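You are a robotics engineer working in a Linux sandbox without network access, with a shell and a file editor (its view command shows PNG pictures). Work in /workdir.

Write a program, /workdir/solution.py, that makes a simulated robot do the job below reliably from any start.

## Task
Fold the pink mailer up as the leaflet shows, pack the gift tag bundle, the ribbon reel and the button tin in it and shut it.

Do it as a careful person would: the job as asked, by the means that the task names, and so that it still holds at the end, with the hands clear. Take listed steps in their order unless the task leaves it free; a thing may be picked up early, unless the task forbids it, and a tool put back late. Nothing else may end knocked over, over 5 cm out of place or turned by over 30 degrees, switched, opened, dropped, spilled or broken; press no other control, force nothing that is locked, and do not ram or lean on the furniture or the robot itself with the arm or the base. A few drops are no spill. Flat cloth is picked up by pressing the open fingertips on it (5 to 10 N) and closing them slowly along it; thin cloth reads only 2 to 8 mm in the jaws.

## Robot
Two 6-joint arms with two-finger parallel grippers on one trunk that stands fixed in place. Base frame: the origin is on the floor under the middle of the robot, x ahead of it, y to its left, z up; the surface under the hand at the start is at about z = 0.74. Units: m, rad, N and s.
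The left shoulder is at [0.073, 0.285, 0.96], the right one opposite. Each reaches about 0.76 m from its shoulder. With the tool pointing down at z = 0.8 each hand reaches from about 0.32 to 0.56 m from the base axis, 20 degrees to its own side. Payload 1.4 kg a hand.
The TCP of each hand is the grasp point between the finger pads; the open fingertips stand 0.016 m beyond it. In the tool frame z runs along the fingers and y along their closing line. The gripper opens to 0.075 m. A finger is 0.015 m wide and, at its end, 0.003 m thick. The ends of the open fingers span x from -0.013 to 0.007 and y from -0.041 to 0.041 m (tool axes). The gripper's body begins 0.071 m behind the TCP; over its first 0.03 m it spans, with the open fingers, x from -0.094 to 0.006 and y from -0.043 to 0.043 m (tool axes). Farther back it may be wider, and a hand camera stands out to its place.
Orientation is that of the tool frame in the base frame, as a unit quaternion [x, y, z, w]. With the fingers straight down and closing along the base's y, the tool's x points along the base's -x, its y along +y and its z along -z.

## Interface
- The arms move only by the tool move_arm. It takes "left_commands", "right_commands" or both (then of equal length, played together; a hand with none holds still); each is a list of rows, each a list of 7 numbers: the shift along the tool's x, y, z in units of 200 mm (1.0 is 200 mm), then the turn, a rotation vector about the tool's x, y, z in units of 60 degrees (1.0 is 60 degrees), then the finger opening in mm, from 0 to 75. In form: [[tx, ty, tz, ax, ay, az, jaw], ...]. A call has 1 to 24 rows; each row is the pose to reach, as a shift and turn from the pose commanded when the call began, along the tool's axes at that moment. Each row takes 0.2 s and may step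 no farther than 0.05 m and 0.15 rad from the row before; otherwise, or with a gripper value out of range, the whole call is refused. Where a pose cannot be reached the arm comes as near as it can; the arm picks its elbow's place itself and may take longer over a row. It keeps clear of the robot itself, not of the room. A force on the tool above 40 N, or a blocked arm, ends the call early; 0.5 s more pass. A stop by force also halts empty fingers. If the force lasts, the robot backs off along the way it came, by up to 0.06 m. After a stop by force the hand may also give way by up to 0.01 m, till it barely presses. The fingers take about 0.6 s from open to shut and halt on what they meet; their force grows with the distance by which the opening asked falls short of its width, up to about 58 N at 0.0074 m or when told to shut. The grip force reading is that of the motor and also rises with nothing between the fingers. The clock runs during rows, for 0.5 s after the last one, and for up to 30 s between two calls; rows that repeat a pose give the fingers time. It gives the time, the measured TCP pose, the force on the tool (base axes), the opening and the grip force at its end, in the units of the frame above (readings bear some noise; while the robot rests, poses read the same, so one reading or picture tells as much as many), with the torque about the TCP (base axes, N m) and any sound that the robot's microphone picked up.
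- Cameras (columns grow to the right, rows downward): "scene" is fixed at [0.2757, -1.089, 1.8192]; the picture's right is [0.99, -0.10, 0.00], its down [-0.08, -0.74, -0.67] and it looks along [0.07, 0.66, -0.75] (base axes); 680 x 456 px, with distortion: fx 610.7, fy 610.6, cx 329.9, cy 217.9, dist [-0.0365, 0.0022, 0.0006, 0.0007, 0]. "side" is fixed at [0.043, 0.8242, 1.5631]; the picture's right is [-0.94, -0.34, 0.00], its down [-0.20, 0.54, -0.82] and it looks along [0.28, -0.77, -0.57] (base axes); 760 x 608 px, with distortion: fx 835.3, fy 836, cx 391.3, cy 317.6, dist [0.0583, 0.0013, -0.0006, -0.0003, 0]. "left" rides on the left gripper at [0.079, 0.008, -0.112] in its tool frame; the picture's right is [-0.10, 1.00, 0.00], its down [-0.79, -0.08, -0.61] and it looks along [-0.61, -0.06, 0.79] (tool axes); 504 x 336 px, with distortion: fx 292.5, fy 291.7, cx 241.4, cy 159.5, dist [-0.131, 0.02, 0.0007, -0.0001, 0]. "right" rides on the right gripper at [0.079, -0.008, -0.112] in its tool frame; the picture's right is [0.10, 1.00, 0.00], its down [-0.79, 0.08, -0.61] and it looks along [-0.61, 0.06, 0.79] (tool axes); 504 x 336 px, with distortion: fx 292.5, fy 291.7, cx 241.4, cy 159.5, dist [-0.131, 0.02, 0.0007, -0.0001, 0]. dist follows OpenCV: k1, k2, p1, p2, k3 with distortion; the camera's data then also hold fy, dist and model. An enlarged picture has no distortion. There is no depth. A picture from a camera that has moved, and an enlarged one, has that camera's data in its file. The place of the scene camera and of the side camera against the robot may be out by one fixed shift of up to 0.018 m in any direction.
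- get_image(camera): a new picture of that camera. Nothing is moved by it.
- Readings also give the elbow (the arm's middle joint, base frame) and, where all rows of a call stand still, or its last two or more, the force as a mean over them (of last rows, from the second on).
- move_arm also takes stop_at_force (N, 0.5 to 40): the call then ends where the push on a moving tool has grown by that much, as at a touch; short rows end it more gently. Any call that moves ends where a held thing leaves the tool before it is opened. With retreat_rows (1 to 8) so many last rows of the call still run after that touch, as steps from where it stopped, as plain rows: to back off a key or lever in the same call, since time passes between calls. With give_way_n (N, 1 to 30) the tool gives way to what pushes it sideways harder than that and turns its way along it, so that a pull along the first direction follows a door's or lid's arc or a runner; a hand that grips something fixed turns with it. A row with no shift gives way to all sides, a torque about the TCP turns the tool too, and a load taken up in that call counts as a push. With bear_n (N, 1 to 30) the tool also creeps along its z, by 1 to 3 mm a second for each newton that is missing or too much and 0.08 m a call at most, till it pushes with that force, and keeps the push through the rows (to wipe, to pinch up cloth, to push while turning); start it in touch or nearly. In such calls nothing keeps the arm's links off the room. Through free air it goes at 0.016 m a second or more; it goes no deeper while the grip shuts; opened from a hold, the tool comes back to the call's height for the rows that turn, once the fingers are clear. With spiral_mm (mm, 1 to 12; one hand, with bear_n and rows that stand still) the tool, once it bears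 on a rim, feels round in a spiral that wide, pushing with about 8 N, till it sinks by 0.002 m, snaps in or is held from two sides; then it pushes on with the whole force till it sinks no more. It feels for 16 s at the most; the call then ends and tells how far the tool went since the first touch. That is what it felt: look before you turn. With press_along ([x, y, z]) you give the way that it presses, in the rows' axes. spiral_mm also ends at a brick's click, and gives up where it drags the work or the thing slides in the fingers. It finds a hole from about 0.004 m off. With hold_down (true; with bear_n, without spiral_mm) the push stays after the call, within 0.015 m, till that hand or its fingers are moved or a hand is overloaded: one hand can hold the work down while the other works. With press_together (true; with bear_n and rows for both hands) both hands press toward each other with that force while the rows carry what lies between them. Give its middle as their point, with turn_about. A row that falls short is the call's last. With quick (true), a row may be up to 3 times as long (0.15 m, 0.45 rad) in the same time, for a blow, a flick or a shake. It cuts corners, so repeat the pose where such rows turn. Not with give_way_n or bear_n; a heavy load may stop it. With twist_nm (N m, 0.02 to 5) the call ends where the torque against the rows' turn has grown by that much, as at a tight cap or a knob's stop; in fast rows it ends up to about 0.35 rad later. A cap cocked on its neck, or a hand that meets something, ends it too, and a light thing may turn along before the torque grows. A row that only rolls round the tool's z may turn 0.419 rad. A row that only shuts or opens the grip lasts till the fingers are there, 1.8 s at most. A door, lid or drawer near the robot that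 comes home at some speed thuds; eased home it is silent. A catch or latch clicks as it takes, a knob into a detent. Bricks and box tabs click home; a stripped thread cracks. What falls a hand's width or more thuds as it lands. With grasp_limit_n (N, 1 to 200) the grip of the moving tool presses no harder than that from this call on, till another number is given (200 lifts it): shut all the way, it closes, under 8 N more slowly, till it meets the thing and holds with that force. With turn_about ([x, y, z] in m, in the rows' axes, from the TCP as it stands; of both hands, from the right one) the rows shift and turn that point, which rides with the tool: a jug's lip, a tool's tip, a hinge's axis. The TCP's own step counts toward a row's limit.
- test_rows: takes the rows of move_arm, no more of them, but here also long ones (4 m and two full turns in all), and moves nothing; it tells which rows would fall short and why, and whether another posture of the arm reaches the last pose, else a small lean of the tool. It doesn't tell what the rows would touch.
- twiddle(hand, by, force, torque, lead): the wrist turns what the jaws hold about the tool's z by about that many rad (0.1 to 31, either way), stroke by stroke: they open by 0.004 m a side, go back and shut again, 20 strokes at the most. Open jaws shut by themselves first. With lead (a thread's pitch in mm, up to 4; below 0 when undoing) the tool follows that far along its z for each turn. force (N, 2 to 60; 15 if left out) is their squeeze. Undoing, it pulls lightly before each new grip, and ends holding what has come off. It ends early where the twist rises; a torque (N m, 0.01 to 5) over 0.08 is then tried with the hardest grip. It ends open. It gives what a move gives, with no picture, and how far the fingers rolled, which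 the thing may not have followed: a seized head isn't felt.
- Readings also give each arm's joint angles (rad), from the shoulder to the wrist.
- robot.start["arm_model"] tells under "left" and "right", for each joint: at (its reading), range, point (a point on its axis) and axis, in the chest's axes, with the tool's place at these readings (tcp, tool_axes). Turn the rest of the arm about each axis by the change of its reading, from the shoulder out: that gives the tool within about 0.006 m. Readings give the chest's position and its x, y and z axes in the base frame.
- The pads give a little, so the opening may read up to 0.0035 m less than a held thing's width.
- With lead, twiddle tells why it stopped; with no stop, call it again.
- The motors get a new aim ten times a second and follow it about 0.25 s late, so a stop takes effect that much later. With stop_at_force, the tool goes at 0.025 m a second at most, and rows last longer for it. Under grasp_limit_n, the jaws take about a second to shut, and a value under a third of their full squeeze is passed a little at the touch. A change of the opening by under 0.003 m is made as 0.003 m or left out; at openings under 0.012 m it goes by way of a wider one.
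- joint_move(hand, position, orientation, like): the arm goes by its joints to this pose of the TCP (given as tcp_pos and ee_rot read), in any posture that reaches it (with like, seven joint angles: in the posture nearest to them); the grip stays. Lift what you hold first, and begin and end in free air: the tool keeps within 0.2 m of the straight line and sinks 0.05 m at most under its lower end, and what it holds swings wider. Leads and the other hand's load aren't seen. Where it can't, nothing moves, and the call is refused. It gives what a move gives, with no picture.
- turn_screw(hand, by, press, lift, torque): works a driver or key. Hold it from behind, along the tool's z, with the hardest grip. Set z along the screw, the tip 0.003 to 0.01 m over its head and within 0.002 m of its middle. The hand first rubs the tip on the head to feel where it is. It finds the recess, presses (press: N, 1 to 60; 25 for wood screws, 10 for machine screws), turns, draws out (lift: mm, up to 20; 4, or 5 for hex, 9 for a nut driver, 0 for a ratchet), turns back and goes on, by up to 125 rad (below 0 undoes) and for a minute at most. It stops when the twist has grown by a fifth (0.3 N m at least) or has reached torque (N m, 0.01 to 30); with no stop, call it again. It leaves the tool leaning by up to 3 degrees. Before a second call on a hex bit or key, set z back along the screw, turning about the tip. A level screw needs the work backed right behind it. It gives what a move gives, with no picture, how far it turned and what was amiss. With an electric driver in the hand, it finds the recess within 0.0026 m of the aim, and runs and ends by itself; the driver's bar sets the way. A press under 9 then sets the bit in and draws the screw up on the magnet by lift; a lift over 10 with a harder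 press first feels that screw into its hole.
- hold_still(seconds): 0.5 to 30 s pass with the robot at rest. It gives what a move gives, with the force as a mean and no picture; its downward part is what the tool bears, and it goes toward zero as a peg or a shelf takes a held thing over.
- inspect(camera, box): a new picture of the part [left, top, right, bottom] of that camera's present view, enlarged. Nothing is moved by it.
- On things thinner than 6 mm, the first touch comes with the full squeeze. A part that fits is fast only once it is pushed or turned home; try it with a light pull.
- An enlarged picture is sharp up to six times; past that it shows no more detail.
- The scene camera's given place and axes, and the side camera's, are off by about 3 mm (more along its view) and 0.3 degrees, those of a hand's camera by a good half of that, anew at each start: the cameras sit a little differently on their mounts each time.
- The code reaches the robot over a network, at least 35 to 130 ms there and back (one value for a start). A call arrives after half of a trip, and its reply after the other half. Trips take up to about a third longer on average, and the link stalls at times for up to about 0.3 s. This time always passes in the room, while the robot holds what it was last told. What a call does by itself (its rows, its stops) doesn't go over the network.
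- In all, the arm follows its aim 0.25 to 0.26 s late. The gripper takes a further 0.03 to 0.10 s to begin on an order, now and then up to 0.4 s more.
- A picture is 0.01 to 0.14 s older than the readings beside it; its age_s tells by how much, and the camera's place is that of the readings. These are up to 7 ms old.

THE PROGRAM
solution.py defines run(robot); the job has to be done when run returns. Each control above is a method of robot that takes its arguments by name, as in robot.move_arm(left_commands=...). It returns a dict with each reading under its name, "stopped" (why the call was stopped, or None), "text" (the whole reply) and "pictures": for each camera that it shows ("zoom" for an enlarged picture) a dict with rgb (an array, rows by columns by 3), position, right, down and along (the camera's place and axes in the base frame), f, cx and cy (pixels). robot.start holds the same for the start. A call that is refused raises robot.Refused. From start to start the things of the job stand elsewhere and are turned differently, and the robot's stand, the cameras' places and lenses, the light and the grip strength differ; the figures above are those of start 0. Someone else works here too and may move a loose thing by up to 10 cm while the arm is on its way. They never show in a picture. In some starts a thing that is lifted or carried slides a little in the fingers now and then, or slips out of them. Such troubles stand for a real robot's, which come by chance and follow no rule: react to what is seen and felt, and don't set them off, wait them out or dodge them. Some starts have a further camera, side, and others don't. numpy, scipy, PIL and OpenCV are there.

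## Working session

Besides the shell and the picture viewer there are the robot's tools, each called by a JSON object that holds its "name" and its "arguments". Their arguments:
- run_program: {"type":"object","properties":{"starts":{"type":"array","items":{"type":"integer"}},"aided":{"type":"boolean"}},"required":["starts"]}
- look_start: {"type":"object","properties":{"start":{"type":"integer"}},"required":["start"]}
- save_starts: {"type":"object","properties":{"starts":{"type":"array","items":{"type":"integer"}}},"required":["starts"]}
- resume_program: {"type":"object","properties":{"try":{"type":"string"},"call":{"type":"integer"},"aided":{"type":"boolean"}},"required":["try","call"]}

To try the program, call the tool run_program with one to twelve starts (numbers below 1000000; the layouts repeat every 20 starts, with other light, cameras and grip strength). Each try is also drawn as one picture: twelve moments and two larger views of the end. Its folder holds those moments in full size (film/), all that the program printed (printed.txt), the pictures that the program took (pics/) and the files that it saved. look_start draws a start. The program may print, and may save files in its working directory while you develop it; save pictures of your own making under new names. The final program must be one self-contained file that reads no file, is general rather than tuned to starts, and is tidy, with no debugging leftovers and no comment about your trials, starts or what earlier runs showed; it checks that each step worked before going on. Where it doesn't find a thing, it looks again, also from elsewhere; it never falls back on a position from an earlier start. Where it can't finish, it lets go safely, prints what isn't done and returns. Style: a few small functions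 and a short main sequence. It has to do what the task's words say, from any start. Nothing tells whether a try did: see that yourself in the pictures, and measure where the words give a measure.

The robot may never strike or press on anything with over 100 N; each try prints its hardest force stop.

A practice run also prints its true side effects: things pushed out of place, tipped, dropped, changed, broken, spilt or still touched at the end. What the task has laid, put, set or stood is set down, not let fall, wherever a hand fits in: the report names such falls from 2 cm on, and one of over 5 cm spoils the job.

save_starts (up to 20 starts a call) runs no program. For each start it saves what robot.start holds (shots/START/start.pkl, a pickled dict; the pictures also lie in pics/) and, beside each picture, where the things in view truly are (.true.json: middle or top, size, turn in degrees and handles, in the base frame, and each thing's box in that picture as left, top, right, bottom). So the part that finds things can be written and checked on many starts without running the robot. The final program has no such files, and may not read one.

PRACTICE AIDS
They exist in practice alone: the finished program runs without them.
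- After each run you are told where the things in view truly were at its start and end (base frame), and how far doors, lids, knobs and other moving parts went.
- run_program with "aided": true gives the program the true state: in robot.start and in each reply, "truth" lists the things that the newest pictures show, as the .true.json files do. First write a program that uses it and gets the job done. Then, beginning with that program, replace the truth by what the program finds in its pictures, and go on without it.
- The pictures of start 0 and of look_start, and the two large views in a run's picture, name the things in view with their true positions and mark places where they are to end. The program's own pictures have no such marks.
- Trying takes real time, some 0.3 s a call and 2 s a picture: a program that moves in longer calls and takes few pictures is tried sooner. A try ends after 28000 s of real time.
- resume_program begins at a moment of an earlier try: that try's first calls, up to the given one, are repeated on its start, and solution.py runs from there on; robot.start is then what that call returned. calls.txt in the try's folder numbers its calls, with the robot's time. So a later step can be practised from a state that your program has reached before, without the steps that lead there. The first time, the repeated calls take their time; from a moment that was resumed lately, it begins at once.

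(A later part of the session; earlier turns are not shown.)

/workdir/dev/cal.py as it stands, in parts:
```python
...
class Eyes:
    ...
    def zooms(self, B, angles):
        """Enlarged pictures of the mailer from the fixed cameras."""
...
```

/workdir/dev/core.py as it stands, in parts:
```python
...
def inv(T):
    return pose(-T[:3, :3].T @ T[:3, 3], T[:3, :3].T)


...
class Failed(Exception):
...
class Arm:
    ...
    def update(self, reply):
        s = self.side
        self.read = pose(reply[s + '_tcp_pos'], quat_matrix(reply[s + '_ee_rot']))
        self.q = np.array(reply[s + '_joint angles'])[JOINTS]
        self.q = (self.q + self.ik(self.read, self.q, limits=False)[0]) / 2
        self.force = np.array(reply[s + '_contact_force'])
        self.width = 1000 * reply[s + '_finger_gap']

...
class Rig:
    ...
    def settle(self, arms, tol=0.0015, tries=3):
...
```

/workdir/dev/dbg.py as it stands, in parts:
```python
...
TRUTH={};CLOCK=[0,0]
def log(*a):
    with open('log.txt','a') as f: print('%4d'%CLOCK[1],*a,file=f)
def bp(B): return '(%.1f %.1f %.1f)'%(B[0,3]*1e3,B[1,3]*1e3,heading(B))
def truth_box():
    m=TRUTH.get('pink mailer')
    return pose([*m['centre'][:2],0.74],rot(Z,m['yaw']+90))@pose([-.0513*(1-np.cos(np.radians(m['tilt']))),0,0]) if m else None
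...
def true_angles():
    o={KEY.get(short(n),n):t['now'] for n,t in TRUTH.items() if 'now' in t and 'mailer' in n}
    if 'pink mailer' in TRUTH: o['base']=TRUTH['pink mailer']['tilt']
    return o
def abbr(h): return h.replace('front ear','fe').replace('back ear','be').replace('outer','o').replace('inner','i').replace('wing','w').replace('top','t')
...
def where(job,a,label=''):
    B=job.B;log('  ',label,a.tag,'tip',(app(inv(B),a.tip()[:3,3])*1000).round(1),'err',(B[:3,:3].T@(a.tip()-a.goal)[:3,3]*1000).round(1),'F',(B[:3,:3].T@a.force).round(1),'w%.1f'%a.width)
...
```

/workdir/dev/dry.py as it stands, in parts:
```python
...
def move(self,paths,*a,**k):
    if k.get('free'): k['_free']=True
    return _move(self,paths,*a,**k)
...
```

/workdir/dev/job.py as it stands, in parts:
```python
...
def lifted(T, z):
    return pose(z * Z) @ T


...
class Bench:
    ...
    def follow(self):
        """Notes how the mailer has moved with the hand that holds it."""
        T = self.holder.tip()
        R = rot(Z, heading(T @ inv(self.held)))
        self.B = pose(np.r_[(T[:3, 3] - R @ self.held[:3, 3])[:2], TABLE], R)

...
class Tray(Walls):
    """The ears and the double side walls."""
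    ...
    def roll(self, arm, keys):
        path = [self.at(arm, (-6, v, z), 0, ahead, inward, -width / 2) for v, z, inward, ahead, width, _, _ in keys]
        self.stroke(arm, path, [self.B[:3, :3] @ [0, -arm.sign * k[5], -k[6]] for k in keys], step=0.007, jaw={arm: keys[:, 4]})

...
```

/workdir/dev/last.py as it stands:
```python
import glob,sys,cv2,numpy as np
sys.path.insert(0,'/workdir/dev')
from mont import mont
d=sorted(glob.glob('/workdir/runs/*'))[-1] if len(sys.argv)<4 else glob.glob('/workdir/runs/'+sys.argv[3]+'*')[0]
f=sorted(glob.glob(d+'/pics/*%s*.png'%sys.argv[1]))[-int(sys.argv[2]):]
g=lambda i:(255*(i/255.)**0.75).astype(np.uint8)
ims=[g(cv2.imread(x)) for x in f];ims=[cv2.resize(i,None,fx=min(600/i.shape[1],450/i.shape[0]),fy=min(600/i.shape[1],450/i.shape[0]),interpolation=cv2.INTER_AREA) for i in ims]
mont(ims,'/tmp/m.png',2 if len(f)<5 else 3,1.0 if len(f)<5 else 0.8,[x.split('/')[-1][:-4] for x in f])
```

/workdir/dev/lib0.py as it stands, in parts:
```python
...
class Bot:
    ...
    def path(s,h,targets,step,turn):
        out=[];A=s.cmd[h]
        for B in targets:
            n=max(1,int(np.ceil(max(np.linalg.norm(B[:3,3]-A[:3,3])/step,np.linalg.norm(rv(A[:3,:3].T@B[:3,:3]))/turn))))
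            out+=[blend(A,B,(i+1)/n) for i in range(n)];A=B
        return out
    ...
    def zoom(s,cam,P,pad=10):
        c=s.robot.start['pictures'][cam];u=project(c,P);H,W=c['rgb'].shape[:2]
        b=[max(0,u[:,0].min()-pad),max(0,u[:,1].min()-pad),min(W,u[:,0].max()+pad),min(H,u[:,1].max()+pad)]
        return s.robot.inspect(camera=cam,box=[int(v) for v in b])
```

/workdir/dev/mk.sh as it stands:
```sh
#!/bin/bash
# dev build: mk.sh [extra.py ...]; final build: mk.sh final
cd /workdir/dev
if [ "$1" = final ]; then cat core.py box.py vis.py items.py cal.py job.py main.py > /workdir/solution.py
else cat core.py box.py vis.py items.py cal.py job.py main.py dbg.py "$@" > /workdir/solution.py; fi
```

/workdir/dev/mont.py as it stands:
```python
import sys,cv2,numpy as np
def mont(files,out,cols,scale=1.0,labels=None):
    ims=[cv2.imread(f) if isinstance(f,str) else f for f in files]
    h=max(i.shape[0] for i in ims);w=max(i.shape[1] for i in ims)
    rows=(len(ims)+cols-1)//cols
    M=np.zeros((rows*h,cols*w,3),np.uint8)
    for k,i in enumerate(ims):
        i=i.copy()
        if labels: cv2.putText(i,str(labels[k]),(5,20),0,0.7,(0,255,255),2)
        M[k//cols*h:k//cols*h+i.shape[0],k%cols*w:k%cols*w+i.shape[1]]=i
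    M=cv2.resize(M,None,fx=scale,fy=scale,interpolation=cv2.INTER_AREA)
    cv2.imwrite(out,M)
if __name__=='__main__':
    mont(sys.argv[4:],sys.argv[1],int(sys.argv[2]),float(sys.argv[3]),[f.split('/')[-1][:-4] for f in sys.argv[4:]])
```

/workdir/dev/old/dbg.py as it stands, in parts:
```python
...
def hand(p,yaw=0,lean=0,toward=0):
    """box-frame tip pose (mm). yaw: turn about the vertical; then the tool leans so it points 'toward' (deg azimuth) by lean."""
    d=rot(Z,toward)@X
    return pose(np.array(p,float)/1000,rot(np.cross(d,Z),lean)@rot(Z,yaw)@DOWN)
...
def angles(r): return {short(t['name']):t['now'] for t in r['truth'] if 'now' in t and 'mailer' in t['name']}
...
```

```bash
cd /workdir; cat runs/063_start1/log.txt | cut -c1-230; echo; tail -8 runs/063_start6/log.txt | cut -c1-230
```

```text
  14 survey 1 [0.4 0.5 0.9 0.8 0.5 0.6] [([0.1, -0.3, -0.3, 0.2, 2.1, -0.5], [-12.0, -1.0, -2.0]), ([-0.2, -0.1, 0.1, 4.9, -1.0, -1.1], [12.0, 1.0, 2.0])]
  17 align (393.7 -33.1 -12.5) true (405.0 -36.0 -13.0) {'scene': [-14.0, -2.0, -7.0], 'side': [-12.0, -3.0, -4.0]}
  26 thing find/find_thing tag (406.0 230.0 -165.0) (417.0 226.0 -166) z8
  26 thing find/find_thing reel (445.0 -336.0 0.0) (456.0 -340.0 -132) z8
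  26 thing find/find_thing tin (580.0 -312.0 0.0) (591.0 -317.0 127) z8
  28 thing sight/find_thing tag (405.0 229.0 -165.0) (417.0 226.0 -166) z8
  40 thing find/find_thing tag (403.0 324.0 -165.0) (419.0 320.0 -165) z8
  40 thing find/find_thing reel (445.0 -336.0 0.0) (456.0 -340.0 -132) z8
  40 thing find/find_thing tin (580.0 -312.0 0.0) (591.0 -317.0 127) z8
  45 look drag/look (393.5 -33.2 -12.4) err(-0.2 -0.1 0.0)
  54 look drag/look (411.7 -1.5 -8.1) err(0.2 0.5 -0.7)
  72 survey 2 [0.5 0.5 1.1 0.8 0.5 0.6 0.3 0.7 0.9 0.9 0.4 0.8 1.4 0.9 1.2 1.5 1.2 0.9] [([0.1, -0.6, -0.1, 0.1, 2.1, -0.5], [-12.0, -1.0, -2.0]), ([-0.2, -0.1, 0.3, 4.7, -0.8, -1.1], [12.0, 1.0, 2.0])]
  75 align (410.5 -2.2 -8.2) true (423.0 -5.0 -8.0) {'scene': [-14.0, -3.0, -7.0], 'side': [-14.0, -4.0, -3.0]}
  75 CK ck1_75 start the folds t=82
  80 look flip/look (410.5 -1.9 -8.2) err(-0.1 0.3 -0.0)
  94 look flip/look (409.1 -1.4 -8.3) err(0.6 -0.1 -0.2) front=12/?
  99 look flip/look (408.9 -0.8 -8.4) err(0.3 0.5 -0.2)
 111 look flip/look (410.2 1.5 -8.6) err(-0.3 -0.3 0.5) iR=15/14
 116 look flip/look (410.2 0.7 -8.6) err(-0.1 -1.1 0.5)
 128 look flip/look (409.2 -4.0 -8.1) moved(-0.3 -4.8 0.6) err(0.6 0.3 0.1) iL=15/15
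 128 CK ck2_128 fold the front and back walls t=152
 142 look raise_base/look (410.3 -5.2 -7.6) err(0.6 -0.4 0.6) base=38/38 front=15/15 back=38/?
 145    pinched fold_walls/fold_front R tip [-29.9 -35.4  97.2] err [4.8 6.6 8.4] F [-6.4 -3.8  2.7] w2.2
 156 look fold_front/look (405.5 -18.3 17.2) err(0.3 0.8 0.4) front=87/90 back=24/25 feL=-10/-28 feR=-10/-28
 156 CK ck2_156 fold_back t=215
 159    pinched fold_walls/fold_back L tip [ 73.8 110.4  21.6] err [-0.2  0.   0.7] F [11.  -0.1 -5.3] w2.0
 182 look fold_back/look (419.4 -24.3 26.7) moved(14.5 -11.0 9.5) err(-0.1 -0.0 -0.2) front=95/? back=89/? feL=-10/-26 beL=-11/-10 feR=-10/-27
 182 CK ck3_182 fold the ears t=259
 194 look hold/look (419.4 -24.3 26.7) err(-0.0 0.0 -0.2) front=95/? back=89/? feL=-10/-26 feR=-10/-27
 197    pinched fold/hold R tip [-49.1 -40.2  28.2] err [0.2 1.8 2.1] F [-2.1  1.6  0.3] w2.2
 205 look hold/look (423.9 -2.1 -0.5) err(0.4 0.2 0.6) back=86/87 feR=-11/-27 beR=1/-21
 223 look fold/look (423.3 -1.3 -0.2) err(-0.2 0.9 -0.0) back=81/81 feL=95/93 beL=95/? feR=-11/-27 beR=-1/-21
 230 look hold/look (423.5 -2.0 -0.2) err(-0.0 0.3 -0.0) front=88/? back=81/? feR=-12/-27 beR=-1/-21
 233    pinched fold/hold L tip [-50.   41.4  27.8] err [ 2.  -0.6  1.6] F [-4.3  1.4  0.9] w2.4
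 241 look hold/look (419.5 -1.7 -0.6) err(0.0 0.5 0.5) back=81/81
 261 look fold/look (422.3 6.3 2.1) err(-0.3 -0.5 0.2) back=82/82 feR=91/92 beR=88/?
 261 CK ck4_261 fold the side walls t=376
 261 CK ck4_261 fold_side t=376
 269 look right_back/look (421.7 5.6 1.5) err(0.1 -0.1 0.7) back=90/90
 273 STOP fold_side/roll stopped in row 15 (right hand): the held thing left the tool; the commanded pose is now th
 275 STOP fold_side/roll stopped in row 5 (right hand): the held thing left the tool; the commanded pose is now the
 285 HEARD fold_side/seat_tab heard click
 299 look seat_tab/look (420.5 0.9 0.3) err(-0.0 0.1 0.4) back=89/89 oR=89/? tR=88/92 iR=89/87
 306 look hold/look (420.6 1.0 0.3) err(0.1 0.2 0.4) front=93/? back=89/?
 309    pinched fold/hold R tip [-47.3 -38.9  28.7] err [2.6 3.1 2.5] F [-4.3 -1.8  2. ] w2.2
 317 look hold/look (420.5 -0.8 0.5) err(0.0 0.5 0.6) back=90/89
 317 CK ck4_317 fold_side t=443
 322 STOP fold_side/roll stopped in row 5 (left hand): the held thing left the tool; the commanded pose is now the 
 337 look seat_tab/look (421.7 -3.3 -0.2) err(0.2 -0.0 -0.0) back=88/89 oL=47/? tL=50/49 iL=62/63
 339 FAILED the left side wall does not lock @ fold_sides t=476 real=868 front=90 iR=87 tR=92 oR=90 beR=89 back=89 tL=49 lid=1 wR=-0 iL=63 feL=89 base=0

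  70 survey 2 [0.6 0.8 1.4 0.7 1.6 1.  0.9 0.7 1.8 0.9 1.2 0.7 1.4 1.  1.7 1.4 2.4 0.9] [([-0.3, -0.0, -0.2, -1.7, 2.1, 2.0], [-7.0, 1.0, -1.0]), ([-0.5, -0.4, -0.1, 0.1, -2.1, 1.9], [7.0, -1.0, -1.0])]
  73 align (329.7 -15.2 -1.1) true (327.0 -20.0 -2.0) {'scene': [13.0, -7.0, -12.0], 'side': [10.0, -0.0, -6.0]}
  73 CK ck1_73 start the folds t=87
  78 look flip/look (330.2 -14.2 -1.0) err(0.4 1.1 0.1)
  91 look flip/look (321.4 -15.2 -1.7) moved(-8.7 -1.2 -0.7) err(-0.3 0.2 -0.6) front=6/?
  96 look flip/look (321.4 -14.5 -1.7) err(-0.3 0.8 -0.6)
 100 HEARD start_folds/flip right hand out of reach, approached as far as the arm can row 2 (row 2: the arm would meet the robot's body; short by 0.026 m and 0.087 ra
 102 FAILED a move was cut short @ start_folds/flip/move/play t=119 real=185 front=6 feR=0 oR=0 tR=0 iL=0 feL=0 tL=0 iR=0 back=-0 beR=0 oL=0 base=0
```

```bash
cd /workdir/dev; cat >> dbg.py <<'E'
def snap(job,label,hinges=(),cam=None):
    TRUTH.clear()
    if isinstance(cam,Arm): job.eyes.hand(cam)
    else: job.eyes.zooms(job.B,job.angles)
    at,Bt=true_angles(),truth_box()
    log('snap',label,' '.join('%s=%.0f'%(abbr(h),at.get(h,np.nan)) for h in hinges),Bt is not None and bp(inv(job.B)@job.eyes.gauge@Bt))
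E
cat > x1.py <<'E'
def fold_side(self, arm):
    rig = self.rig;H=[n+arm.tag for n in('outer','top','inner')]+['back','front']
    def s(l): where(self,arm,l);snap(self,l,H)
    rig.move({arm: [self.at(arm, (-6, v, z), 0, 12, 45) for v, z in ((232, 70), (224, 22))]}, jaw={arm: 0}, step=0.025)
    rig.move({arm: self.at(arm, (-6, 219, 4), 0, 12, 45)}, step=0.006)
    self.roll(arm, self.ROLL[:12]);s('12')
    for k in range(12,16): self.roll(arm, self.ROLL[k:k+1]);s(str(k))
    rig.move({arm: arm.goal}, jaw={arm: 0}, wait=2);s('sq')
    rig.move({arm: arm.goal}, jaw={arm: 24}, wait=1);s('open')
    raise Failed('x')
Tray.fold_side=fold_side
E
./mk.sh x1.py; sed -n 268,286p ../runs/063_start1/calls.txt | tr '\n' ';'; sed -n 317,333p ../runs/063_start1/calls.txt | tr '\n' ';'; grep -E 'CK|STOP|HEARD' ../runs/063_start13/log.txt | cut -c1-100
```

```text
268 390.6 s get_image;269 390.7 s get_image;270 394.2 s move_arm;271 395.6 s move_arm;272 401.6 s move_arm;273 406.1 s move_arm;274 406.8 s move_arm;275 409.0 s move_arm;276 409.8 s move_arm;277 411.0 s move_arm;278 412.0 s move_arm;279 413.6 s move_arm;280 416.8 s move_arm;281 417.8 s move_arm;282 418.7 s move_arm;283 419.7 s move_arm;284 420.9 s move_arm;285 422.5 s move_arm;286 424.3 s move_arm;317 443.8 s get_image;318 447.3 s move_arm;319 448.7 s move_arm;320 454.2 s move_arm;321 457.8 s move_arm;322 460.2 s move_arm;323 461.0 s move_arm;324 462.1 s move_arm;325 463.1 s move_arm;326 464.7 s move_arm;327 468.1 s move_arm;328 469.1 s move_arm;329 470.1 s move_arm;330 471.3 s move_arm;331 472.9 s move_arm;332 474.5 s move_arm;333 475.9 s move_arm; 102 CK ck1_102 start the folds t=108
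 158 CK ck2_158 fold the front and back walls t=187
 186 CK ck2_186 fold_back t=252
 212 CK ck3_212 fold the ears t=297
 291 CK ck4_291 fold the side walls t=420
 291 CK ck4_291 fold_side t=420
 304 STOP fold_side/roll stopped in row 5 (right hand): the held thing left the tool; the commanded 
 313 HEARD fold_side/seat_tab heard click
 337 CK ck4_337 fold_side t=487
 342 STOP fold_side/roll stopped in row 5 (left hand): the held thing left the tool; the commanded p
```

{"name": "resume_program", "arguments": {"try": "063_start1", "call": 317, "aided": true}}

```text
start 1: the program ran to its end; ended at 468 s after 27 calls; force stops 0; side effects: mailer front is still touched; picture: runs/064_start1/film.png
truly, at the start (base frame, m): pink mailer middle [0.405, -0.036, 0.741], turned -103.0 degrees; gift tag bundle middle [0.417, 0.226, 0.748], turned -166.0 degrees; pink mailer inside top [0.409, -0.037, 0.743], turned -103.0 degrees; ribbon reel middle [0.456, -0.34, 0.748], turned -132.0 degrees; button tin middle [0.591, -0.317, 0.748], turned 127.0 degrees; pink mailer front wall middle [0.329, -0.019, 0.741], turned to 0.0 degrees (shut 90.0, open 0.0); pink mailer right inner wall middle [0.366, -0.211, 0.741], turned to 0.0 degrees (shut 90.0, open 0.0); pink mailer left front ear middle [0.354, 0.09, 0.741], turned to -0.0 degrees (shut 90.0, open 0.0); pink mailer right wall top middle [0.372, -0.183, 0.741], turned to -0.0 degrees (shut 90.0, open 0.0); pink mailer right outer wall middle [0.379, -0.154, 0.741], turned to -0.0 degrees (shut 90.0, open 0.0); pink mailer right front ear middle [0.306, -0.129, 0.741], turned to -0.0 degrees (shut 90.0, open 0.0); pink mailer left outer wall middle [0.431, 0.081, 0.741], turned to -0.0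 degrees (shut 90.0, open 0.0); pink mailer right back ear middle [0.455, -0.163, 0.741], turned to 0.0 degrees (shut 90.0, open 0.0); pink mailer left wall top middle [0.437, 0.11, 0.741], turned to -0.0 degrees (shut 90.0, open 0.0); pink mailer left inner wall middle [0.444, 0.138, 0.741], turned to -0.0 degrees (shut 90.0, open 0.0); pink mailer right lid wing middle [0.534, -0.169, 0.741], turned to 0.0 degrees (shut 90.0, open 0.0)
truly, at the end (base frame, m): pink mailer middle [0.435, -0.005, 0.742], turned -91.0 degrees; gift tag bundle middle [0.419, 0.32, 0.748], turned -165.0 degrees; pink mailer inside top [0.439, -0.005, 0.743], turned -91.0 degrees; ribbon reel middle [0.456, -0.34, 0.748], turned -132.0 degrees; button tin middle [0.591, -0.317, 0.748], turned 127.0 degrees; pink mailer left front ear middle [0.407, 0.085, 0.767], turned to 89.5 degrees (shut 90.0, open 0.0); pink mailer left outer wall middle [0.436, 0.088, 0.768], turned to 89.6 degrees (shut 90.0, open 0.0); pink mailer left inner wall middle [0.436, 0.081, 0.77], turned to 101.7 degrees (shut 90.0, open 0.0); pink mailer left wall top middle [0.436, 0.085, 0.795], turned to 77.3 degrees (shut 90.0, open 0.0); pink mailer front wall middle [0.383, -0.005, 0.768], turned to 89.9 degrees (shut 90.0, open 0.0); pink mailer right front ear middle [0.405, -0.095, 0.767], turned to 89.4 degrees (shut 90.0, open 0.0); pink mailer left back ear middle [0.465, 0.084, 0.767], turned to 89.5 degrees (shut 90.0, open 0.0); pink mailer right inner wall middle [0.434, -0.092, 0.769], turned to 87.0 degrees (shut 90.0, open 0.0); pink mailer right wall top middle [0.434, -0.096, 0.795], turned to 92.2 degrees (shut 90.0, open 0.0); pink mailer right outer wall middle [0.434, -0.099, 0.768], turned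 to 89.5 degrees (shut 90.0, open 0.0); pink mailer right back ear middle [0.463, -0.096, 0.767], turned to 89.4 degrees (shut 90.0, open 0.0)
truly, parts that move: pink mailer front wall turns from 90 (shut) to 0 (open) degrees: 0 at the start, 0 to 153.8 on the way, 89.9 at the end; pink mailer right inner wall turns from 90 (shut) to 0 (open) degrees: 0 at the start, -0.1 to 106.3 on the way, 87 at the end; pink mailer left front ear turns from 90 (shut) to 0 (open) degrees: -0 at the start, -50.9 to 161 on the way, 89.5 at the end; pink mailer right wall top turns from 90 (shut) to 0 (open) degrees: -0 at the start, -1.3 to 92.4 on the way, 92.2 at the end; pink mailer right outer wall turns from 90 (shut) to 0 (open) degrees: -0 at the start, -0.2 to 89.8 on the way, 89.5 at the end; pink mailer right front ear turns from 90 (shut) to 0 (open) degrees: -0 at the start, -50.9 to 159.8 on the way, 89.4 at the end; pink mailer left outer wall turns from 90 (shut) to 0 (open) degrees: -0 at the start, -0.2 to 90.5 on the way, 89.6 at the end; pink mailer right back ear turns from 90 (shut) to 0 (open) degrees: 0 at the start, -21.6 to 151.8 on the way, 89.4 at the end
FAILED x @ fold_sides/fold/fold_side
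```

```bash
cd /workdir; cat runs/064_start1/log.txt | cut -c1-200; python3 dev/last.py zoom 14; python3 - <<'E'
import glob,sys,cv2,numpy as np
sys.path.insert(0,'/workdir/dev')
from mont import mont
f=sorted(glob.glob('/workdir/runs/064_start1/film/*'));print(f)
f=sorted(glob.glob('/workdir/runs/064_start1/pics/*zoom.png'))
print([ (x[-12:],cv2.imread(x).shape) for x in f])
E
```

```text
 317 RESUMED /workdir/runs/063_start1/ck4_317.json 0.0190
 321    12 L tip [-6.1 72.5 20.8] err [-1.5  0.1 -1.8] F [-4.1  4.1  3.1] w45.0
 323 snap 12 oL=90 tL=98 iL=35 back=nan front=90 (-0.0 -1.5 -0.6)
 324    12 L tip [-6.7 75.7 14.2] err [-0.1  0.2  0.3] F [-4.3  5.1  4.4] w37.8
 326 snap 12 oL=90 tL=98 iL=46 back=nan front=90 (-0.0 -1.5 -0.6)
 327    13 L tip [-6.2 79.8 12.5] err [ 0.2 -0.1  1.8] F [ 0.6 -3.2  3.1] w32.2
 329 snap 13 oL=90 tL=99 iL=56 back=nan front=90 (-0.0 -1.5 -0.6)
 330 STOP fold_side/roll stopped in row 1 (left hand): the held thing left the tool; the commanded pose is now the 
 331    14 L tip [-2.8 83.6 12.9] err [ 3.1 -1.4  3. ] F [ 4.7 -4.  -3.5] w19.6
 333 snap 14 oL=89 tL=80 iL=89 back=nan front=90 (1.9 -3.5 -1.6)
 334    15 L tip [-2.4 87.2 13. ] err [ 3.4 -2.5  2.3] F [ 4.8 -6.2  0.3] w10.2
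 336 snap 15 oL=90 tL=73 iL=107 back=nan front=90 (1.9 -3.5 -1.6)
 337    sq L tip [-3.1 89.5 12. ] err [ 2.7 -0.2  1.3] F [-1.6 -1.2  0.3] w9.0
 339 snap sq oL=90 tL=75 iL=105 back=nan front=90 (2.0 -2.5 -1.6)
 340    open L tip [-9.5 89.   9.9] err [-3.7 -0.7 -0.8] F [-2.9  1.4 -1. ] w24.0
 342 snap open oL=90 tL=77 iL=102 back=nan front=90 (2.0 -1.5 -1.6)
 344 FAILED x @ fold_sides/fold/fold_side t=468 real=63 feL=90 oL=90 iL=102 tL=77 front=90 feR=89 beL=90 iR=87 tR=92 oR=90 beR=89 base=0
['/workdir/runs/064_start1/film/00_0s.png', '/workdir/runs/064_start1/film/01_25s.png', '/workdir/runs/064_start1/film/02_46s.png', '/workdir/runs/064_start1/film/03_77s.png', '/workdir/runs/064_start1/film/04_103s.png', '/workdir/runs/064_start1/film/05_133s.png', '/workdir/runs/064_start1/film/06_161s.png', '/workdir/runs/064_start1/film/07_220s.png', '/workdir/runs/064_start1/film/08_282s.png', '/workdir/runs/064_start1/film/09_350s.png', '/workdir/runs/064_start1/film/10_412s.png', '/workdir/runs/064_start1/film/11_468s.png']
[('362_zoom.png', (455, 680, 3)), ('363_zoom.png', (607, 760, 3)), ('365_zoom.png', (455, 680, 3)), ('366_zoom.png', (607, 760, 3)), ('368_zoom.png', (455, 680, 3)), ('369_zoom.png', (607, 760, 3)), ('372_zoom.png', (455, 680, 3)), ('373_zoom.png', (607, 760, 3)), ('375_zoom.png', (455, 680, 3)), ('376_zoom.png', (607, 760, 3)), ('378_zoom.png', (455, 680, 3)), ('379_zoom.png', (607, 760, 3)), ('381_zoom.png', (455, 680, 3)), ('382_zoom.png', (607, 760, 3))]
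```

```bash
cd /workdir/dev; cat > x1.py <<'E'
def fold_side(self, arm):
    rig = self.rig;H=[n+arm.tag for n in('outer','top','inner')]+['back','front']
    def s(l): where(self,arm,l);snap(self,l,H)
    rig.move({arm: [self.at(arm, (-6, v, z), 0, 12, 45) for v, z in ((232, 70), (224, 22))]}, jaw={arm: 0}, step=0.025)
    rig.move({arm: self.at(arm, (-6, 219, 4), 0, 12, 45)}, step=0.006)
    self.roll(arm, self.ROLL[:12]);where(self,arm,'12')
    self.roll(arm, self.ROLL[12:]);where(self,arm,'15')
    rig.move({arm: arm.goal}, jaw={arm: 0}, wait=2);s('sq')
    rig.move({arm: arm.goal}, jaw={arm: 24}, wait=1);s('open')
    rig.move({arm: [lifted(arm.goal, z) for z in (0.05, 0.085)]}, step=0.02);s('lift')
    raise Failed('x')
Tray.fold_side=fold_side
E
./mk.sh x1.py
```

```text
(no output)
```

{"name": "resume_program", "arguments": {"try": "063_start1", "call": 317, "aided": true}}

```text
start 1: the program ran to its end; ended at 466 s after 17 calls; force stops 0; side effects: mailer front is still touched; picture: runs/065_start1/film.png
truly, at the start (base frame, m): pink mailer middle [0.405, -0.036, 0.741], turned -103.0 degrees; gift tag bundle middle [0.417, 0.226, 0.748], turned -166.0 degrees; pink mailer inside top [0.409, -0.037, 0.743], turned -103.0 degrees; ribbon reel middle [0.456, -0.34, 0.748], turned -132.0 degrees; button tin middle [0.591, -0.317, 0.748], turned 127.0 degrees; pink mailer front wall middle [0.329, -0.019, 0.741], turned to 0.0 degrees (shut 90.0, open 0.0); pink mailer right inner wall middle [0.366, -0.211, 0.741], turned to 0.0 degrees (shut 90.0, open 0.0); pink mailer left front ear middle [0.354, 0.09, 0.741], turned to -0.0 degrees (shut 90.0, open 0.0); pink mailer right wall top middle [0.372, -0.183, 0.741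], turned to -0.0 degrees (shut 90.0, open 0.0); pink mailer right outer wall middle [0.379, -0.154, 0.741], turned to -0.0 degrees (shut 90.0, open 0.0); pink mailer right front ear middle [0.306, -0.129, 0.741], turned to -0.0 degrees (shut 90.0, open 0.0); pink mailer left outer wall middle [0.431, 0.081, 0.741], turned to -0.0 degrees (shut 90.0, open 0.0); pink mailer right back ear middle [0.455, -0.163, 0.741], turned to 0.0 degrees (shut 90.0, open 0.0); pink mailer left wall top middle [0.437, 0.11, 0.741], turned to -0.0 degrees (shut 90.0, open 0.0); pink mailer left inner wall middle [0.444, 0.138, 0.741], turned to -0.0 degrees (shut 90.0, open 0.0); pink mailer right lid wing middle [0.534, -0.169, 0.741], turned to 0.0 degrees (shut 90.0, open 0.0)
truly, at the end (base frame, m): pink mailer middle [0.434, -0.006, 0.742], turned -90.0 degrees; gift tag bundle middle [0.419, 0.32, 0.748], turned -165.0 degrees; pink mailer inside top [0.438, -0.006, 0.743], turned -90.0 degrees; ribbon reel middle [0.456, -0.34, 0.748], turned -132.0 degrees; button tin middle [0.591, -0.317, 0.748], turned 127.0 degrees; pink mailer front wall middle [0.383, -0.006, 0.768], turned to 89.7 degrees (shut 90.0, open 0.0); pink mailer left wall top middle [0.435, 0.084, 0.795], turned to 75.0 degrees (shut 90.0, open 0.0); pink mailer right inner wall middle [0.434, -0.092, 0.769], turned to 87.0 degrees (shut 90.0, open 0.0); pink mailer right wall top middle [0.434, -0.096, 0.794], turned to 92.3 degrees (shut 90.0, open 0.0); pink mailer right outer wall middle [0.434, -0.099, 0.768], turned to 89.5 degrees (shut 90.0, open 0.0); pink mailer left lid wing middle [0.489, 0.095, 0.845], turned to -7.0 degrees (shut 90.0, open 0.0); pink mailer left inner wall middle [0.435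, 0.081, 0.771], turned to 103.9 degrees (shut 90.0, open 0.0); pink mailer left outer wall middle [0.435, 0.088, 0.768], turned to 89.7 degrees (shut 90.0, open 0.0); pink mailer left front ear middle [0.406, 0.084, 0.767], turned to 89.5 degrees (shut 90.0, open 0.0); pink mailer right back ear middle [0.463, -0.096, 0.767], turned to 89.4 degrees (shut 90.0, open 0.0); pink mailer left back ear middle [0.464, 0.084, 0.767], turned to 89.5 degrees (shut 90.0, open 0.0)
truly, parts that move: pink mailer front wall turns from 90 (shut) to 0 (open) degrees: 0 at the start, 0 to 90.6 on the way, 89.7 at the end; pink mailer right inner wall turns from 90 (shut) to 0 (open) degrees: 0 at the start, 0 to 87 on the way, 87 at the end; pink mailer left front ear turns from 90 (shut) to 0 (open) degrees: -0 at the start, -0 to 93.3 on the way, 89.5 at the end; pink mailer right wall top turns from 90 (shut) to 0 (open) degrees: -0 at the start, -0 to 92.3 on the way, 92.3 at the end; pink mailer right outer wall turns from 90 (shut) to 0 (open) degrees: -0 at the start, -0 to 89.5 on the way, 89.5 at the end; pink mailer right front ear turns from 90 (shut) to 0 (open) degrees: -0 at the start, -0 to -0 on the way, -0 at the end; pink mailer left outer wall turns from 90 (shut) to 0 (open) degrees: -0 at the start, -0 to 89.9 on the way, 89.7 at the end; pink mailer right back ear turns from 90 (shut) to 0 (open) degrees: 0 at the start, 0 to 89.4 on the way, 89.4 at the end
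FAILED x @ fold_sides/fold/fold_side
```

```bash
cd /workdir; cat $(ls -d runs/* | tail -1)/log.txt | cut -c1-200; python3 dev/last.py zoom 6
```

```text
 317 RESUMED /workdir/runs/063_start1/ck4_317.json 0.0190
 321    12 L tip [-6.  72.5 20.7] err [-1.4  0.2 -1.9] F [-4.2  4.6  3.6] w45.2
 322 STOP fold_side/roll stopped in row 5 (left hand): the held thing left the tool; the commanded pose is now the 
 323    15 L tip [-1.5 88.5 16.7] err [ 4.3 -1.2  6. ] F [ 3.  -4.8 -0.9] w10.0
 324    sq L tip [-2.6 88.7 15.2] err [ 3.2 -1.   4.5] F [-0.  -1.6  4.3] w9.2
 326 snap sq oL=90 tL=73 iL=107 back=nan front=90 (1.0 -2.5 -0.6)
 327    open L tip [-5.7 85.3 13.5] err [ 0.1 -4.3  2.8] F [-0.9  0.2  3.3] w24.2
 329 snap open oL=90 tL=74 iL=105 back=nan front=90 (1.0 -2.5 -0.6)
 330    lift L tip [-3.2 87.6 99.4] err [ 2.6 -2.1  3.7] F [-0.2 -0.3 -3.7] w24.2
 332 snap lift oL=90 tL=75 iL=104 back=nan front=90 (1.0 -2.5 -0.6)
 334 FAILED x @ fold_sides/fold/fold_side t=465 real=52 front=90 tL=75 iR=87 tR=92 oR=90 wL=-7 iL=104 oL=90 feL=90 beR=89 beL=90 base=0
```

View /tmp/m.png

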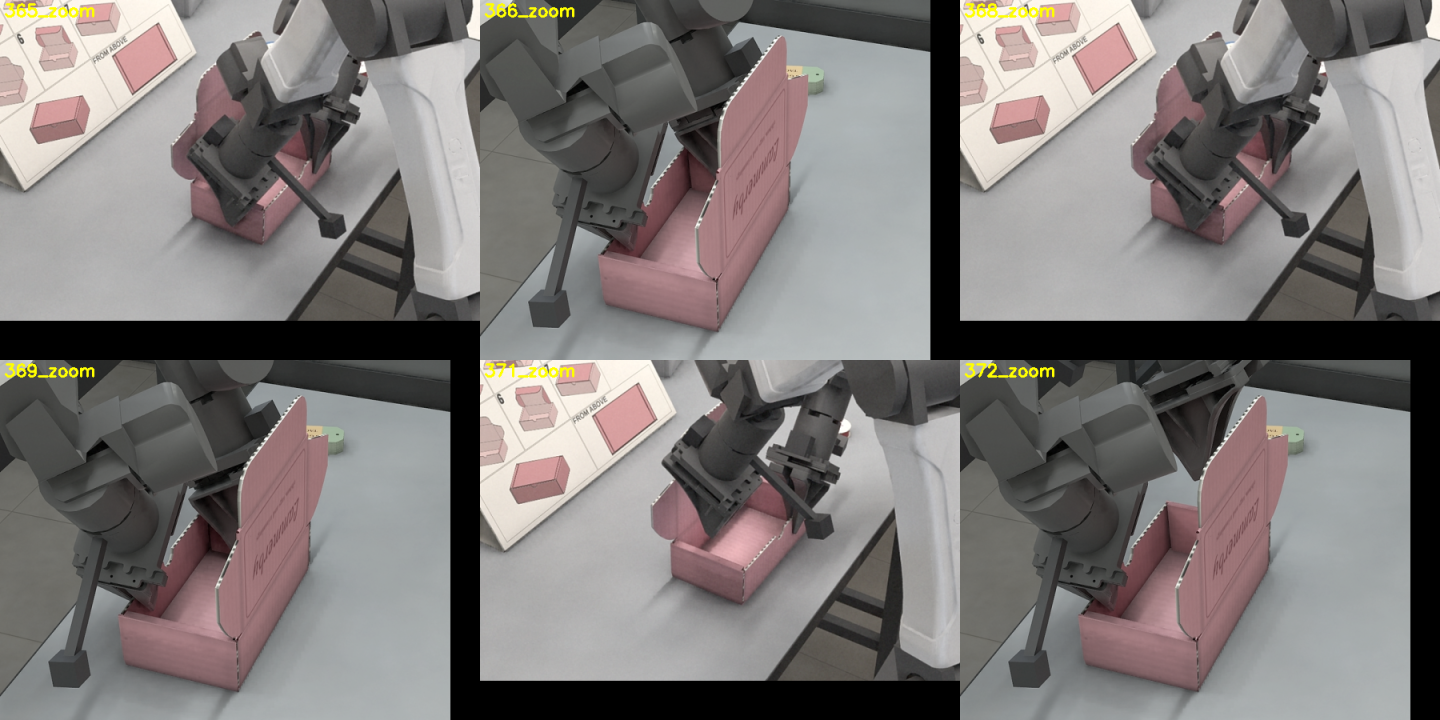

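```bash
cd /workdir/dev; cat > x1.py <<'E'
def fold_side(self, arm):
    rig = self.rig;H=[n+arm.tag for n in('outer','top','inner')]
    def s(l): where(self,arm,l);snap(self,l,H,None if l[0]=='p' else arm)
    rig.move({arm: [self.at(arm, (-6, v, z), 0, 12, 45) for v, z in ((232, 70), (224, 22))]}, jaw={arm: 0}, step=0.025)
    rig.move({arm: self.at(arm, (-6, 219, 4), 0, 12, 45)}, step=0.006)
    self.roll(arm, self.ROLL[:12]);where(self,arm,'12')
    self.roll(arm, self.ROLL[12:]);where(self,arm,'15')
    rig.move({arm: arm.goal}, jaw={arm: 0}, wait=2)
    rig.move({arm: arm.goal}, jaw={arm: 24}, wait=1)
    rig.move({arm: [lifted(arm.goal, z) for z in (0.05, 0.085)]}, step=0.02);s('lift')
    self.angles.update({name + arm.tag: 90 for name in ('outer', 'top', 'inner', 'front ear', 'back ear')}, back=90)
    def over(z):
        return self.at(arm, (0, 85.5, z), 80, 14, 22)
    self.follow()
    rig.move({arm: [over(95), over(72)]}, jaw={arm: 0}, free=True)
    rig.settle([arm]);s('above')
    rig.move({arm: over(59)}, step=0.005);s('ptouch')
    rig.move({arm: over(57)}, push={arm: -12 * Z}, wait=3);s('press')
    rig.move({arm: [over(z) for z in (57, 70, 110)]}, step=0.02);s('up')
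    raise Failed('x')
Tray.fold_side=fold_side
E
./mk.sh x1.py
```

```text
(no output)
```

{"name": "resume_program", "arguments": {"try": "063_start1", "call": 317, "aided": true}}

```text
start 1: the program ran to its end; ended at 476 s after 25 calls; force stops 0; side effects: mailer front is still touched; picture: runs/066_start1/film.png
truly, at the start (base frame, m): pink mailer middle [0.405, -0.036, 0.741], turned -103.0 degrees; gift tag bundle middle [0.417, 0.226, 0.748], turned -166.0 degrees; pink mailer inside top [0.409, -0.037, 0.743], turned -103.0 degrees; ribbon reel middle [0.456, -0.34, 0.748], turned -132.0 degrees; button tin middle [0.591, -0.317, 0.748], turned 127.0 degrees; pink mailer front wall middle [0.329, -0.019, 0.741], turned to 0.0 degrees (shut 90.0, open 0.0); pink mailer right inner wall middle [0.366, -0.211, 0.741], turned to 0.0 degrees (shut 90.0, open 0.0); pink mailer left front ear middle [0.354, 0.09, 0.741], turned to -0.0 degrees (shut 90.0, open 0.0); pink mailer right wall top middle [0.372, -0.183, 0.741], turned to -0.0 degrees (shut 90.0, open 0.0); pink mailer right outer wall middle [0.379, -0.154, 0.741], turned to -0.0 degrees (shut 90.0, open 0.0); pink mailer right front ear middle [0.306, -0.129, 0.741], turned to -0.0 degrees (shut 90.0, open 0.0); pink mailer left outer wall middle [0.431, 0.081, 0.741], turned to -0.0 degrees (shut 90.0, open 0.0); pink mailer right back ear middle [0.455, -0.163, 0.741], turned to 0.0 degrees (shut 90.0, open 0.0); pink mailer left wall top middle [0.437, 0.11, 0.741], turned to -0.0 degrees (shut 90.0, open 0.0); pink mailer left inner wall middle [0.444, 0.138, 0.741], turned to -0.0 degrees (shut 90.0, open 0.0); pink mailer right lid wing middle [0.534,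 -0.169, 0.741], turned to 0.0 degrees (shut 90.0, open 0.0)
truly, at the end (base frame, m): pink mailer middle [0.434, -0.006, 0.741], turned -90.0 degrees; gift tag bundle middle [0.419, 0.32, 0.748], turned -165.0 degrees; pink mailer inside top [0.438, -0.006, 0.743], turned -90.0 degrees; ribbon reel middle [0.456, -0.34, 0.748], turned -132.0 degrees; button tin middle [0.591, -0.317, 0.748], turned 127.0 degrees; pink mailer front wall middle [0.383, -0.006, 0.768], turned to 89.7 degrees (shut 90.0, open 0.0); pink mailer right inner wall middle [0.434, -0.092, 0.769], turned to 87.0 degrees (shut 90.0, open 0.0); pink mailer left lid wing middle [0.489, 0.095, 0.845], turned to -7.0 degrees (shut 90.0, open 0.0); pink mailer right wall top middle [0.434, -0.096, 0.794], turned to 92.2 degrees (shut 90.0, open 0.0); pink mailer right outer wall middle [0.434, -0.099, 0.768], turned to 89.5 degrees (shut 90.0, open 0.0); pink mailer left inner wall middle [0.435, 0.096, 0.796], turned to 63.1 degrees (shut 90.0, open 0.0); pink mailer left wall top middle [0.435, 0.121, 0.785], turned to 50.1 degrees (shut 90.0, open 0.0); pink mailer right back ear middle [0.463, -0.096, 0.767], turned to 89.4 degrees (shut 90.0, open 0.0); pink mailer left front ear middle [0.406, 0.085, 0.767], turned to 89.0 degrees (shut 90.0, open 0.0); pink mailer left back ear middle [0.464, 0.084, 0.767], turned to 88.8 degrees (shut 90.0, open 0.0); pink mailer left outer wall middle [0.435, 0.105, 0.762], turned to 49.4 degrees (shut 90.0, open 0.0)
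truly, parts that move: pink mailer front wall turns from 90 (shut) to 0 (open) degrees: 0 at the start, 0 to 90.6 on the way, 89.7 at the end; pink mailer right inner wall turns from 90 (shut) to 0 (open) degrees: 0 at the start, 0 to 87 on the way, 87 at the end; pink mailer left front ear turns from 90 (shut) to 0 (open) degrees: -0 at the start, -0 to 93.3 on the way, 89 at the end; pink mailer right wall top turns from 90 (shut) to 0 (open) degrees: -0 at the start, -0 to 92.3 on the way, 92.2 at the end; pink mailer right outer wall turns from 90 (shut) to 0 (open) degrees: -0 at the start, -0 to 89.5 on the way, 89.5 at the end; pink mailer right front ear turns from 90 (shut) to 0 (open) degrees: -0 at the start, -0 to -0 on the way, -0 at the end; pink mailer left outer wall turns from 90 (shut) to 0 (open) degrees: -0 at the start, -0 to 90.1 on the way, 49.4 at the end; pink mailer right back ear turns from 90 (shut) to 0 (open) degrees: 0 at the start, 0 to 89.4 on the way, 89.4 at the end
FAILED x @ fold_sides/fold/fold_side
```

```bash
cd /workdir; cat $(ls -d runs/* | tail -1)/log.txt | cut -c1-200
```

```text
 317 RESUMED /workdir/runs/063_start1/ck4_317.json 0.0190
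 321    12 L tip [-5.3 72.7 21.6] err [-0.7  0.3 -1. ] F [-4.7  4.9  3.6] w43.0
 322 STOP fold_side/roll stopped in row 5 (left hand): the held thing left the tool; the commanded pose is now the 
 323    15 L tip [-1.6 88.4 16.3] err [ 4.2 -1.3  5.6] F [ 3.6 -5.4 -0.4] w10.0
 326    lift L tip [-2.1 87.7 99.6] err [ 3.7 -2.   3.9] F [-0.6 -0.8 -4. ] w24.2
 327 snap lift oL=90 tL=70 iL=108 (1.0 -2.5 -0.6)
 331    above L tip [ 1.  84.8 72. ] err [ 1.  -0.7 -0. ] F [ 4.5 -1.4 -1. ] w0.0
 332 snap above oL=51 tL=50 iL=63 (1.1 -2.1 -0.2)
 333    ptouch L tip [ 0.7 83.6 60.8] err [ 0.7 -1.9  1.8] F [-0.1 -0.4  4. ] w0.0
 335 snap ptouch oL=50 tL=52 iL=65 (1.1 -2.1 -0.2)
 336    press L tip [-2.5 85.6 54.4] err [-2.5  0.1 -2.6] F [-5.   1.8 17. ] w0.0
 338 snap press oL=49 tL=54 iL=68 (1.1 -2.1 -0.2)
 339    up L tip [  4.4  82.4 113.3] err [ 4.4 -3.1  3.3] F [ 0.2 -0.3 -3.9] w0.0
 340 snap up oL=49 tL=50 iL=63 (1.1 -2.1 -0.2)
 342 FAILED x @ fold_sides/fold/fold_side t=476 real=78 front=90 wL=-7 iR=87 tR=92 oR=90 iL=63 tL=50 beR=89 feL=89 beL=89 oL=49 base=0
```

```bash
cd /workdir/dev; cat > x1.py <<'E'
def fold_side(self, arm):
    rig = self.rig;H=[n+arm.tag for n in('outer','top','inner')]
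    def s(l): where(self,arm,l+' %.1f'%rig.reply[arm.side+'_gripper_force']);snap(self,l,H)
    rig.move({arm: [self.at(arm, (-6, v, z), 0, 12, 45) for v, z in ((232, 70), (224, 22))]}, jaw={arm: 0}, step=0.025)
    rig.move({arm: self.at(arm, (-6, 219, 4), 0, 12, 45)}, step=0.006)
    self.roll(arm, self.ROLL[:12]);where(self,arm,'12')
    self.roll(arm, self.ROLL[12:]);where(self,arm,'15')
    rig.move({arm: arm.goal}, jaw={arm: 0}, wait=2);s('sq')
    rig.move({arm: self.at(arm,(-6,89.7,8),0,30,0)}, jaw={arm: 0}, wait=5, grasp_limit_n=6);s('light')
    rig.move({arm: arm.goal}, push={arm:-10*Z}, jaw={arm: 0}, wait=5);s('down')
    rig.move({arm: arm.goal}, wait=1);s('unload')
    rig.move({arm: arm.goal}, jaw={arm: 24}, wait=1, grasp_limit_n=200)
    rig.move({arm: [lifted(arm.goal, z) for z in (0.05, 0.085)]}, step=0.02);s('lift')
    raise Failed('x')
Tray.fold_side=fold_side
E
./mk.sh x1.py
```

```text
(no output)
```

{"name": "resume_program", "arguments": {"try": "063_start1", "call": 317, "aided": true}}

```text
start 1: the program ran to its end; ended at 471 s after 24 calls; force stops 0; side effects: mailer front is still touched; picture: runs/067_start1/film.png
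truly, at the start (base frame, m): pink mailer middle [0.405, -0.036, 0.741], turned -103.0 degrees; gift tag bundle middle [0.417, 0.226, 0.748], turned -166.0 degrees; pink mailer inside top [0.409, -0.037, 0.743], turned -103.0 degrees; ribbon reel middle [0.456, -0.34, 0.748], turned -132.0 degrees; button tin middle [0.591, -0.317, 0.748], turned 127.0 degrees; pink mailer front wall middle [0.329, -0.019, 0.741], turned to 0.0 degrees (shut 90.0, open 0.0); pink mailer right inner wall middle [0.366, -0.211, 0.741], turned to 0.0 degrees (shut 90.0, open 0.0); pink mailer left front ear middle [0.354, 0.09, 0.741], turned to -0.0 degrees (shut 90.0, open 0.0); pink mailer right wall top middle [0.372, -0.183, 0.741], turned to -0.0 degrees (shut 90.0, open 0.0); pink mailer right outer wall middle [0.379, -0.154, 0.741], turned to -0.0 degrees (shut 90.0, open 0.0); pink mailer right front ear middle [0.306, -0.129, 0.741], turned to -0.0 degrees (shut 90.0, open 0.0); pink mailer left outer wall middle [0.431, 0.081, 0.741], turned to -0.0 degrees (shut 90.0, open 0.0); pink mailer right back ear middle [0.455, -0.163, 0.741], turned to 0.0 degrees (shut 90.0, open 0.0); pink mailer left wall top middle [0.437, 0.11, 0.741], turned to -0.0 degrees (shut 90.0, open 0.0); pink mailer left inner wall middle [0.444, 0.138, 0.741], turned to -0.0 degrees (shut 90.0, open 0.0); pink mailer right lid wing middle [0.534, -0.169, 0.741], turned to 0.0 degrees (shut 90.0, open 0.0)
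truly, at the end (base frame, m): pink mailer middle [0.435, -0.006, 0.742], turned -91.0 degrees; gift tag bundle middle [0.419, 0.32, 0.748], turned -165.0 degrees; pink mailer inside top [0.439, -0.007, 0.743], turned -91.0 degrees; ribbon reel middle [0.456, -0.34, 0.748], turned -132.0 degrees; button tin middle [0.591, -0.317, 0.748], turned 127.0 degrees; pink mailer front wall middle [0.383, -0.006, 0.768], turned to 89.7 degrees (shut 90.0, open 0.0); pink mailer left wall top middle [0.436, 0.084, 0.795], turned to 80.1 degrees (shut 90.0, open 0.0); pink mailer right inner wall middle [0.434, -0.093, 0.769], turned to 87.0 degrees (shut 90.0, open 0.0); pink mailer right wall top middle [0.434, -0.097, 0.794], turned to 92.2 degrees (shut 90.0, open 0.0); pink mailer right outer wall middle [0.434, -0.1, 0.768], turned to 89.5 degrees (shut 90.0, open 0.0); pink mailer left lid wing middle [0.49, 0.094, 0.845], turned to -7.0 degrees (shut 90.0, open 0.0); pink mailer left inner wall middle [0.436, 0.08, 0.77], turned to 99.0 degrees (shut 90.0, open 0.0); pink mailer left outer wall middle [0.436, 0.087, 0.768], turned to 89.5 degrees (shut 90.0, open 0.0); pink mailer left front ear middle [0.406, 0.084, 0.767], turned to 89.4 degrees (shut 90.0, open 0.0); pink mailer right back ear middle [0.463, -0.097, 0.767], turned to 89.4 degrees (shut 90.0, open 0.0); pink mailer left back ear middle [0.465, 0.083, 0.767], turned to 89.4 degrees (shut 90.0, open 0.0)
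truly, parts that move: pink mailer front wall turns from 90 (shut) to 0 (open) degrees: 0 at the start, 0 to 90.6 on the way, 89.7 at the end; pink mailer right inner wall turns from 90 (shut) to 0 (open) degrees: 0 at the start, 0 to 87 on the way, 87 at the end; pink mailer left front ear turns from 90 (shut) to 0 (open) degrees: -0 at the start, -0 to 93.3 on the way, 89.4 at the end; pink mailer right wall top turns from 90 (shut) to 0 (open) degrees: -0 at the start, -0 to 92.3 on the way, 92.2 at the end; pink mailer right outer wall turns from 90 (shut) to 0 (open) degrees: -0 at the start, -0 to 89.5 on the way, 89.5 at the end; pink mailer right front ear turns from 90 (shut) to 0 (open) degrees: -0 at the start, -0 to -0 on the way, -0 at the end; pink mailer left outer wall turns from 90 (shut) to 0 (open) degrees: -0 at the start, -0 to 90.2 on the way, 89.5 at the end; pink mailer right back ear turns from 90 (shut) to 0 (open) degrees: 0 at the start, 0 to 89.4 on the way, 89.4 at the end
FAILED x @ fold_sides/fold/fold_side
```

```bash
cd /workdir; cat $(ls -d runs/* | tail -1)/log.txt | cut -c1-200
```

```text
 317 RESUMED /workdir/runs/063_start1/ck4_317.json 0.0190
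 321    12 L tip [-4.8 72.7 21.3] err [-0.2  0.4 -1.4] F [-4.6  4.8  3.7] w43.6
 322 STOP fold_side/roll stopped in row 5 (left hand): the held thing left the tool; the commanded pose is now the 
 323    15 L tip [-0.7 87.4 16.1] err [ 5.1 -2.3  5.4] F [ 4.1 -4.5 -0.3] w10.0
 324    sq 57.7 L tip [-1.6 88.2 14.7] err [ 4.3 -1.5  4. ] F [-1.5 -1.8  3.2] w9.0
 326 snap sq oL=90 tL=71 iL=109 (1.9 -3.5 -1.6)
 327    light 6.9 L tip [-2.4 87.3 14.8] err [ 3.6 -2.4  6.8] F [-4.6  4.9  3.9] w9.2
 329 snap light oL=90 tL=73 iL=107 (1.9 -3.5 -1.6)
 330 HEARD fold/fold_side heard click
 330    down 8.1 L tip [-4.1 88.4  8.7] err [ 1.9 -1.3  0.7] F [ 0.6 -1.5 13.3] w9.6
 332 snap down oL=90 tL=81 iL=100 (1.9 -3.5 -1.6)
 333    unload 6.6 L tip [-1.8 88.6 10.7] err [ 4.2 -1.1  2.7] F [ 3.  -1.3  0.6] w9.2
 335 snap unload oL=90 tL=81 iL=100 (1.9 -3.5 -1.6)
 337    lift 0.1 L tip [-2.4 88.7 95.8] err [ 3.6 -1.   2.8] F [ 0.7  0.5 -3.8] w24.4
 339 snap lift oL=90 tL=80 iL=99 (2.0 -2.5 -1.6)
 341 FAILED x @ fold_sides/fold/fold_side t=471 real=65 front=90 tL=80 iR=87 tR=92 oR=90 wL=-7 iL=99 oL=90 feL=89 beR=89 beL=89 base=0
```

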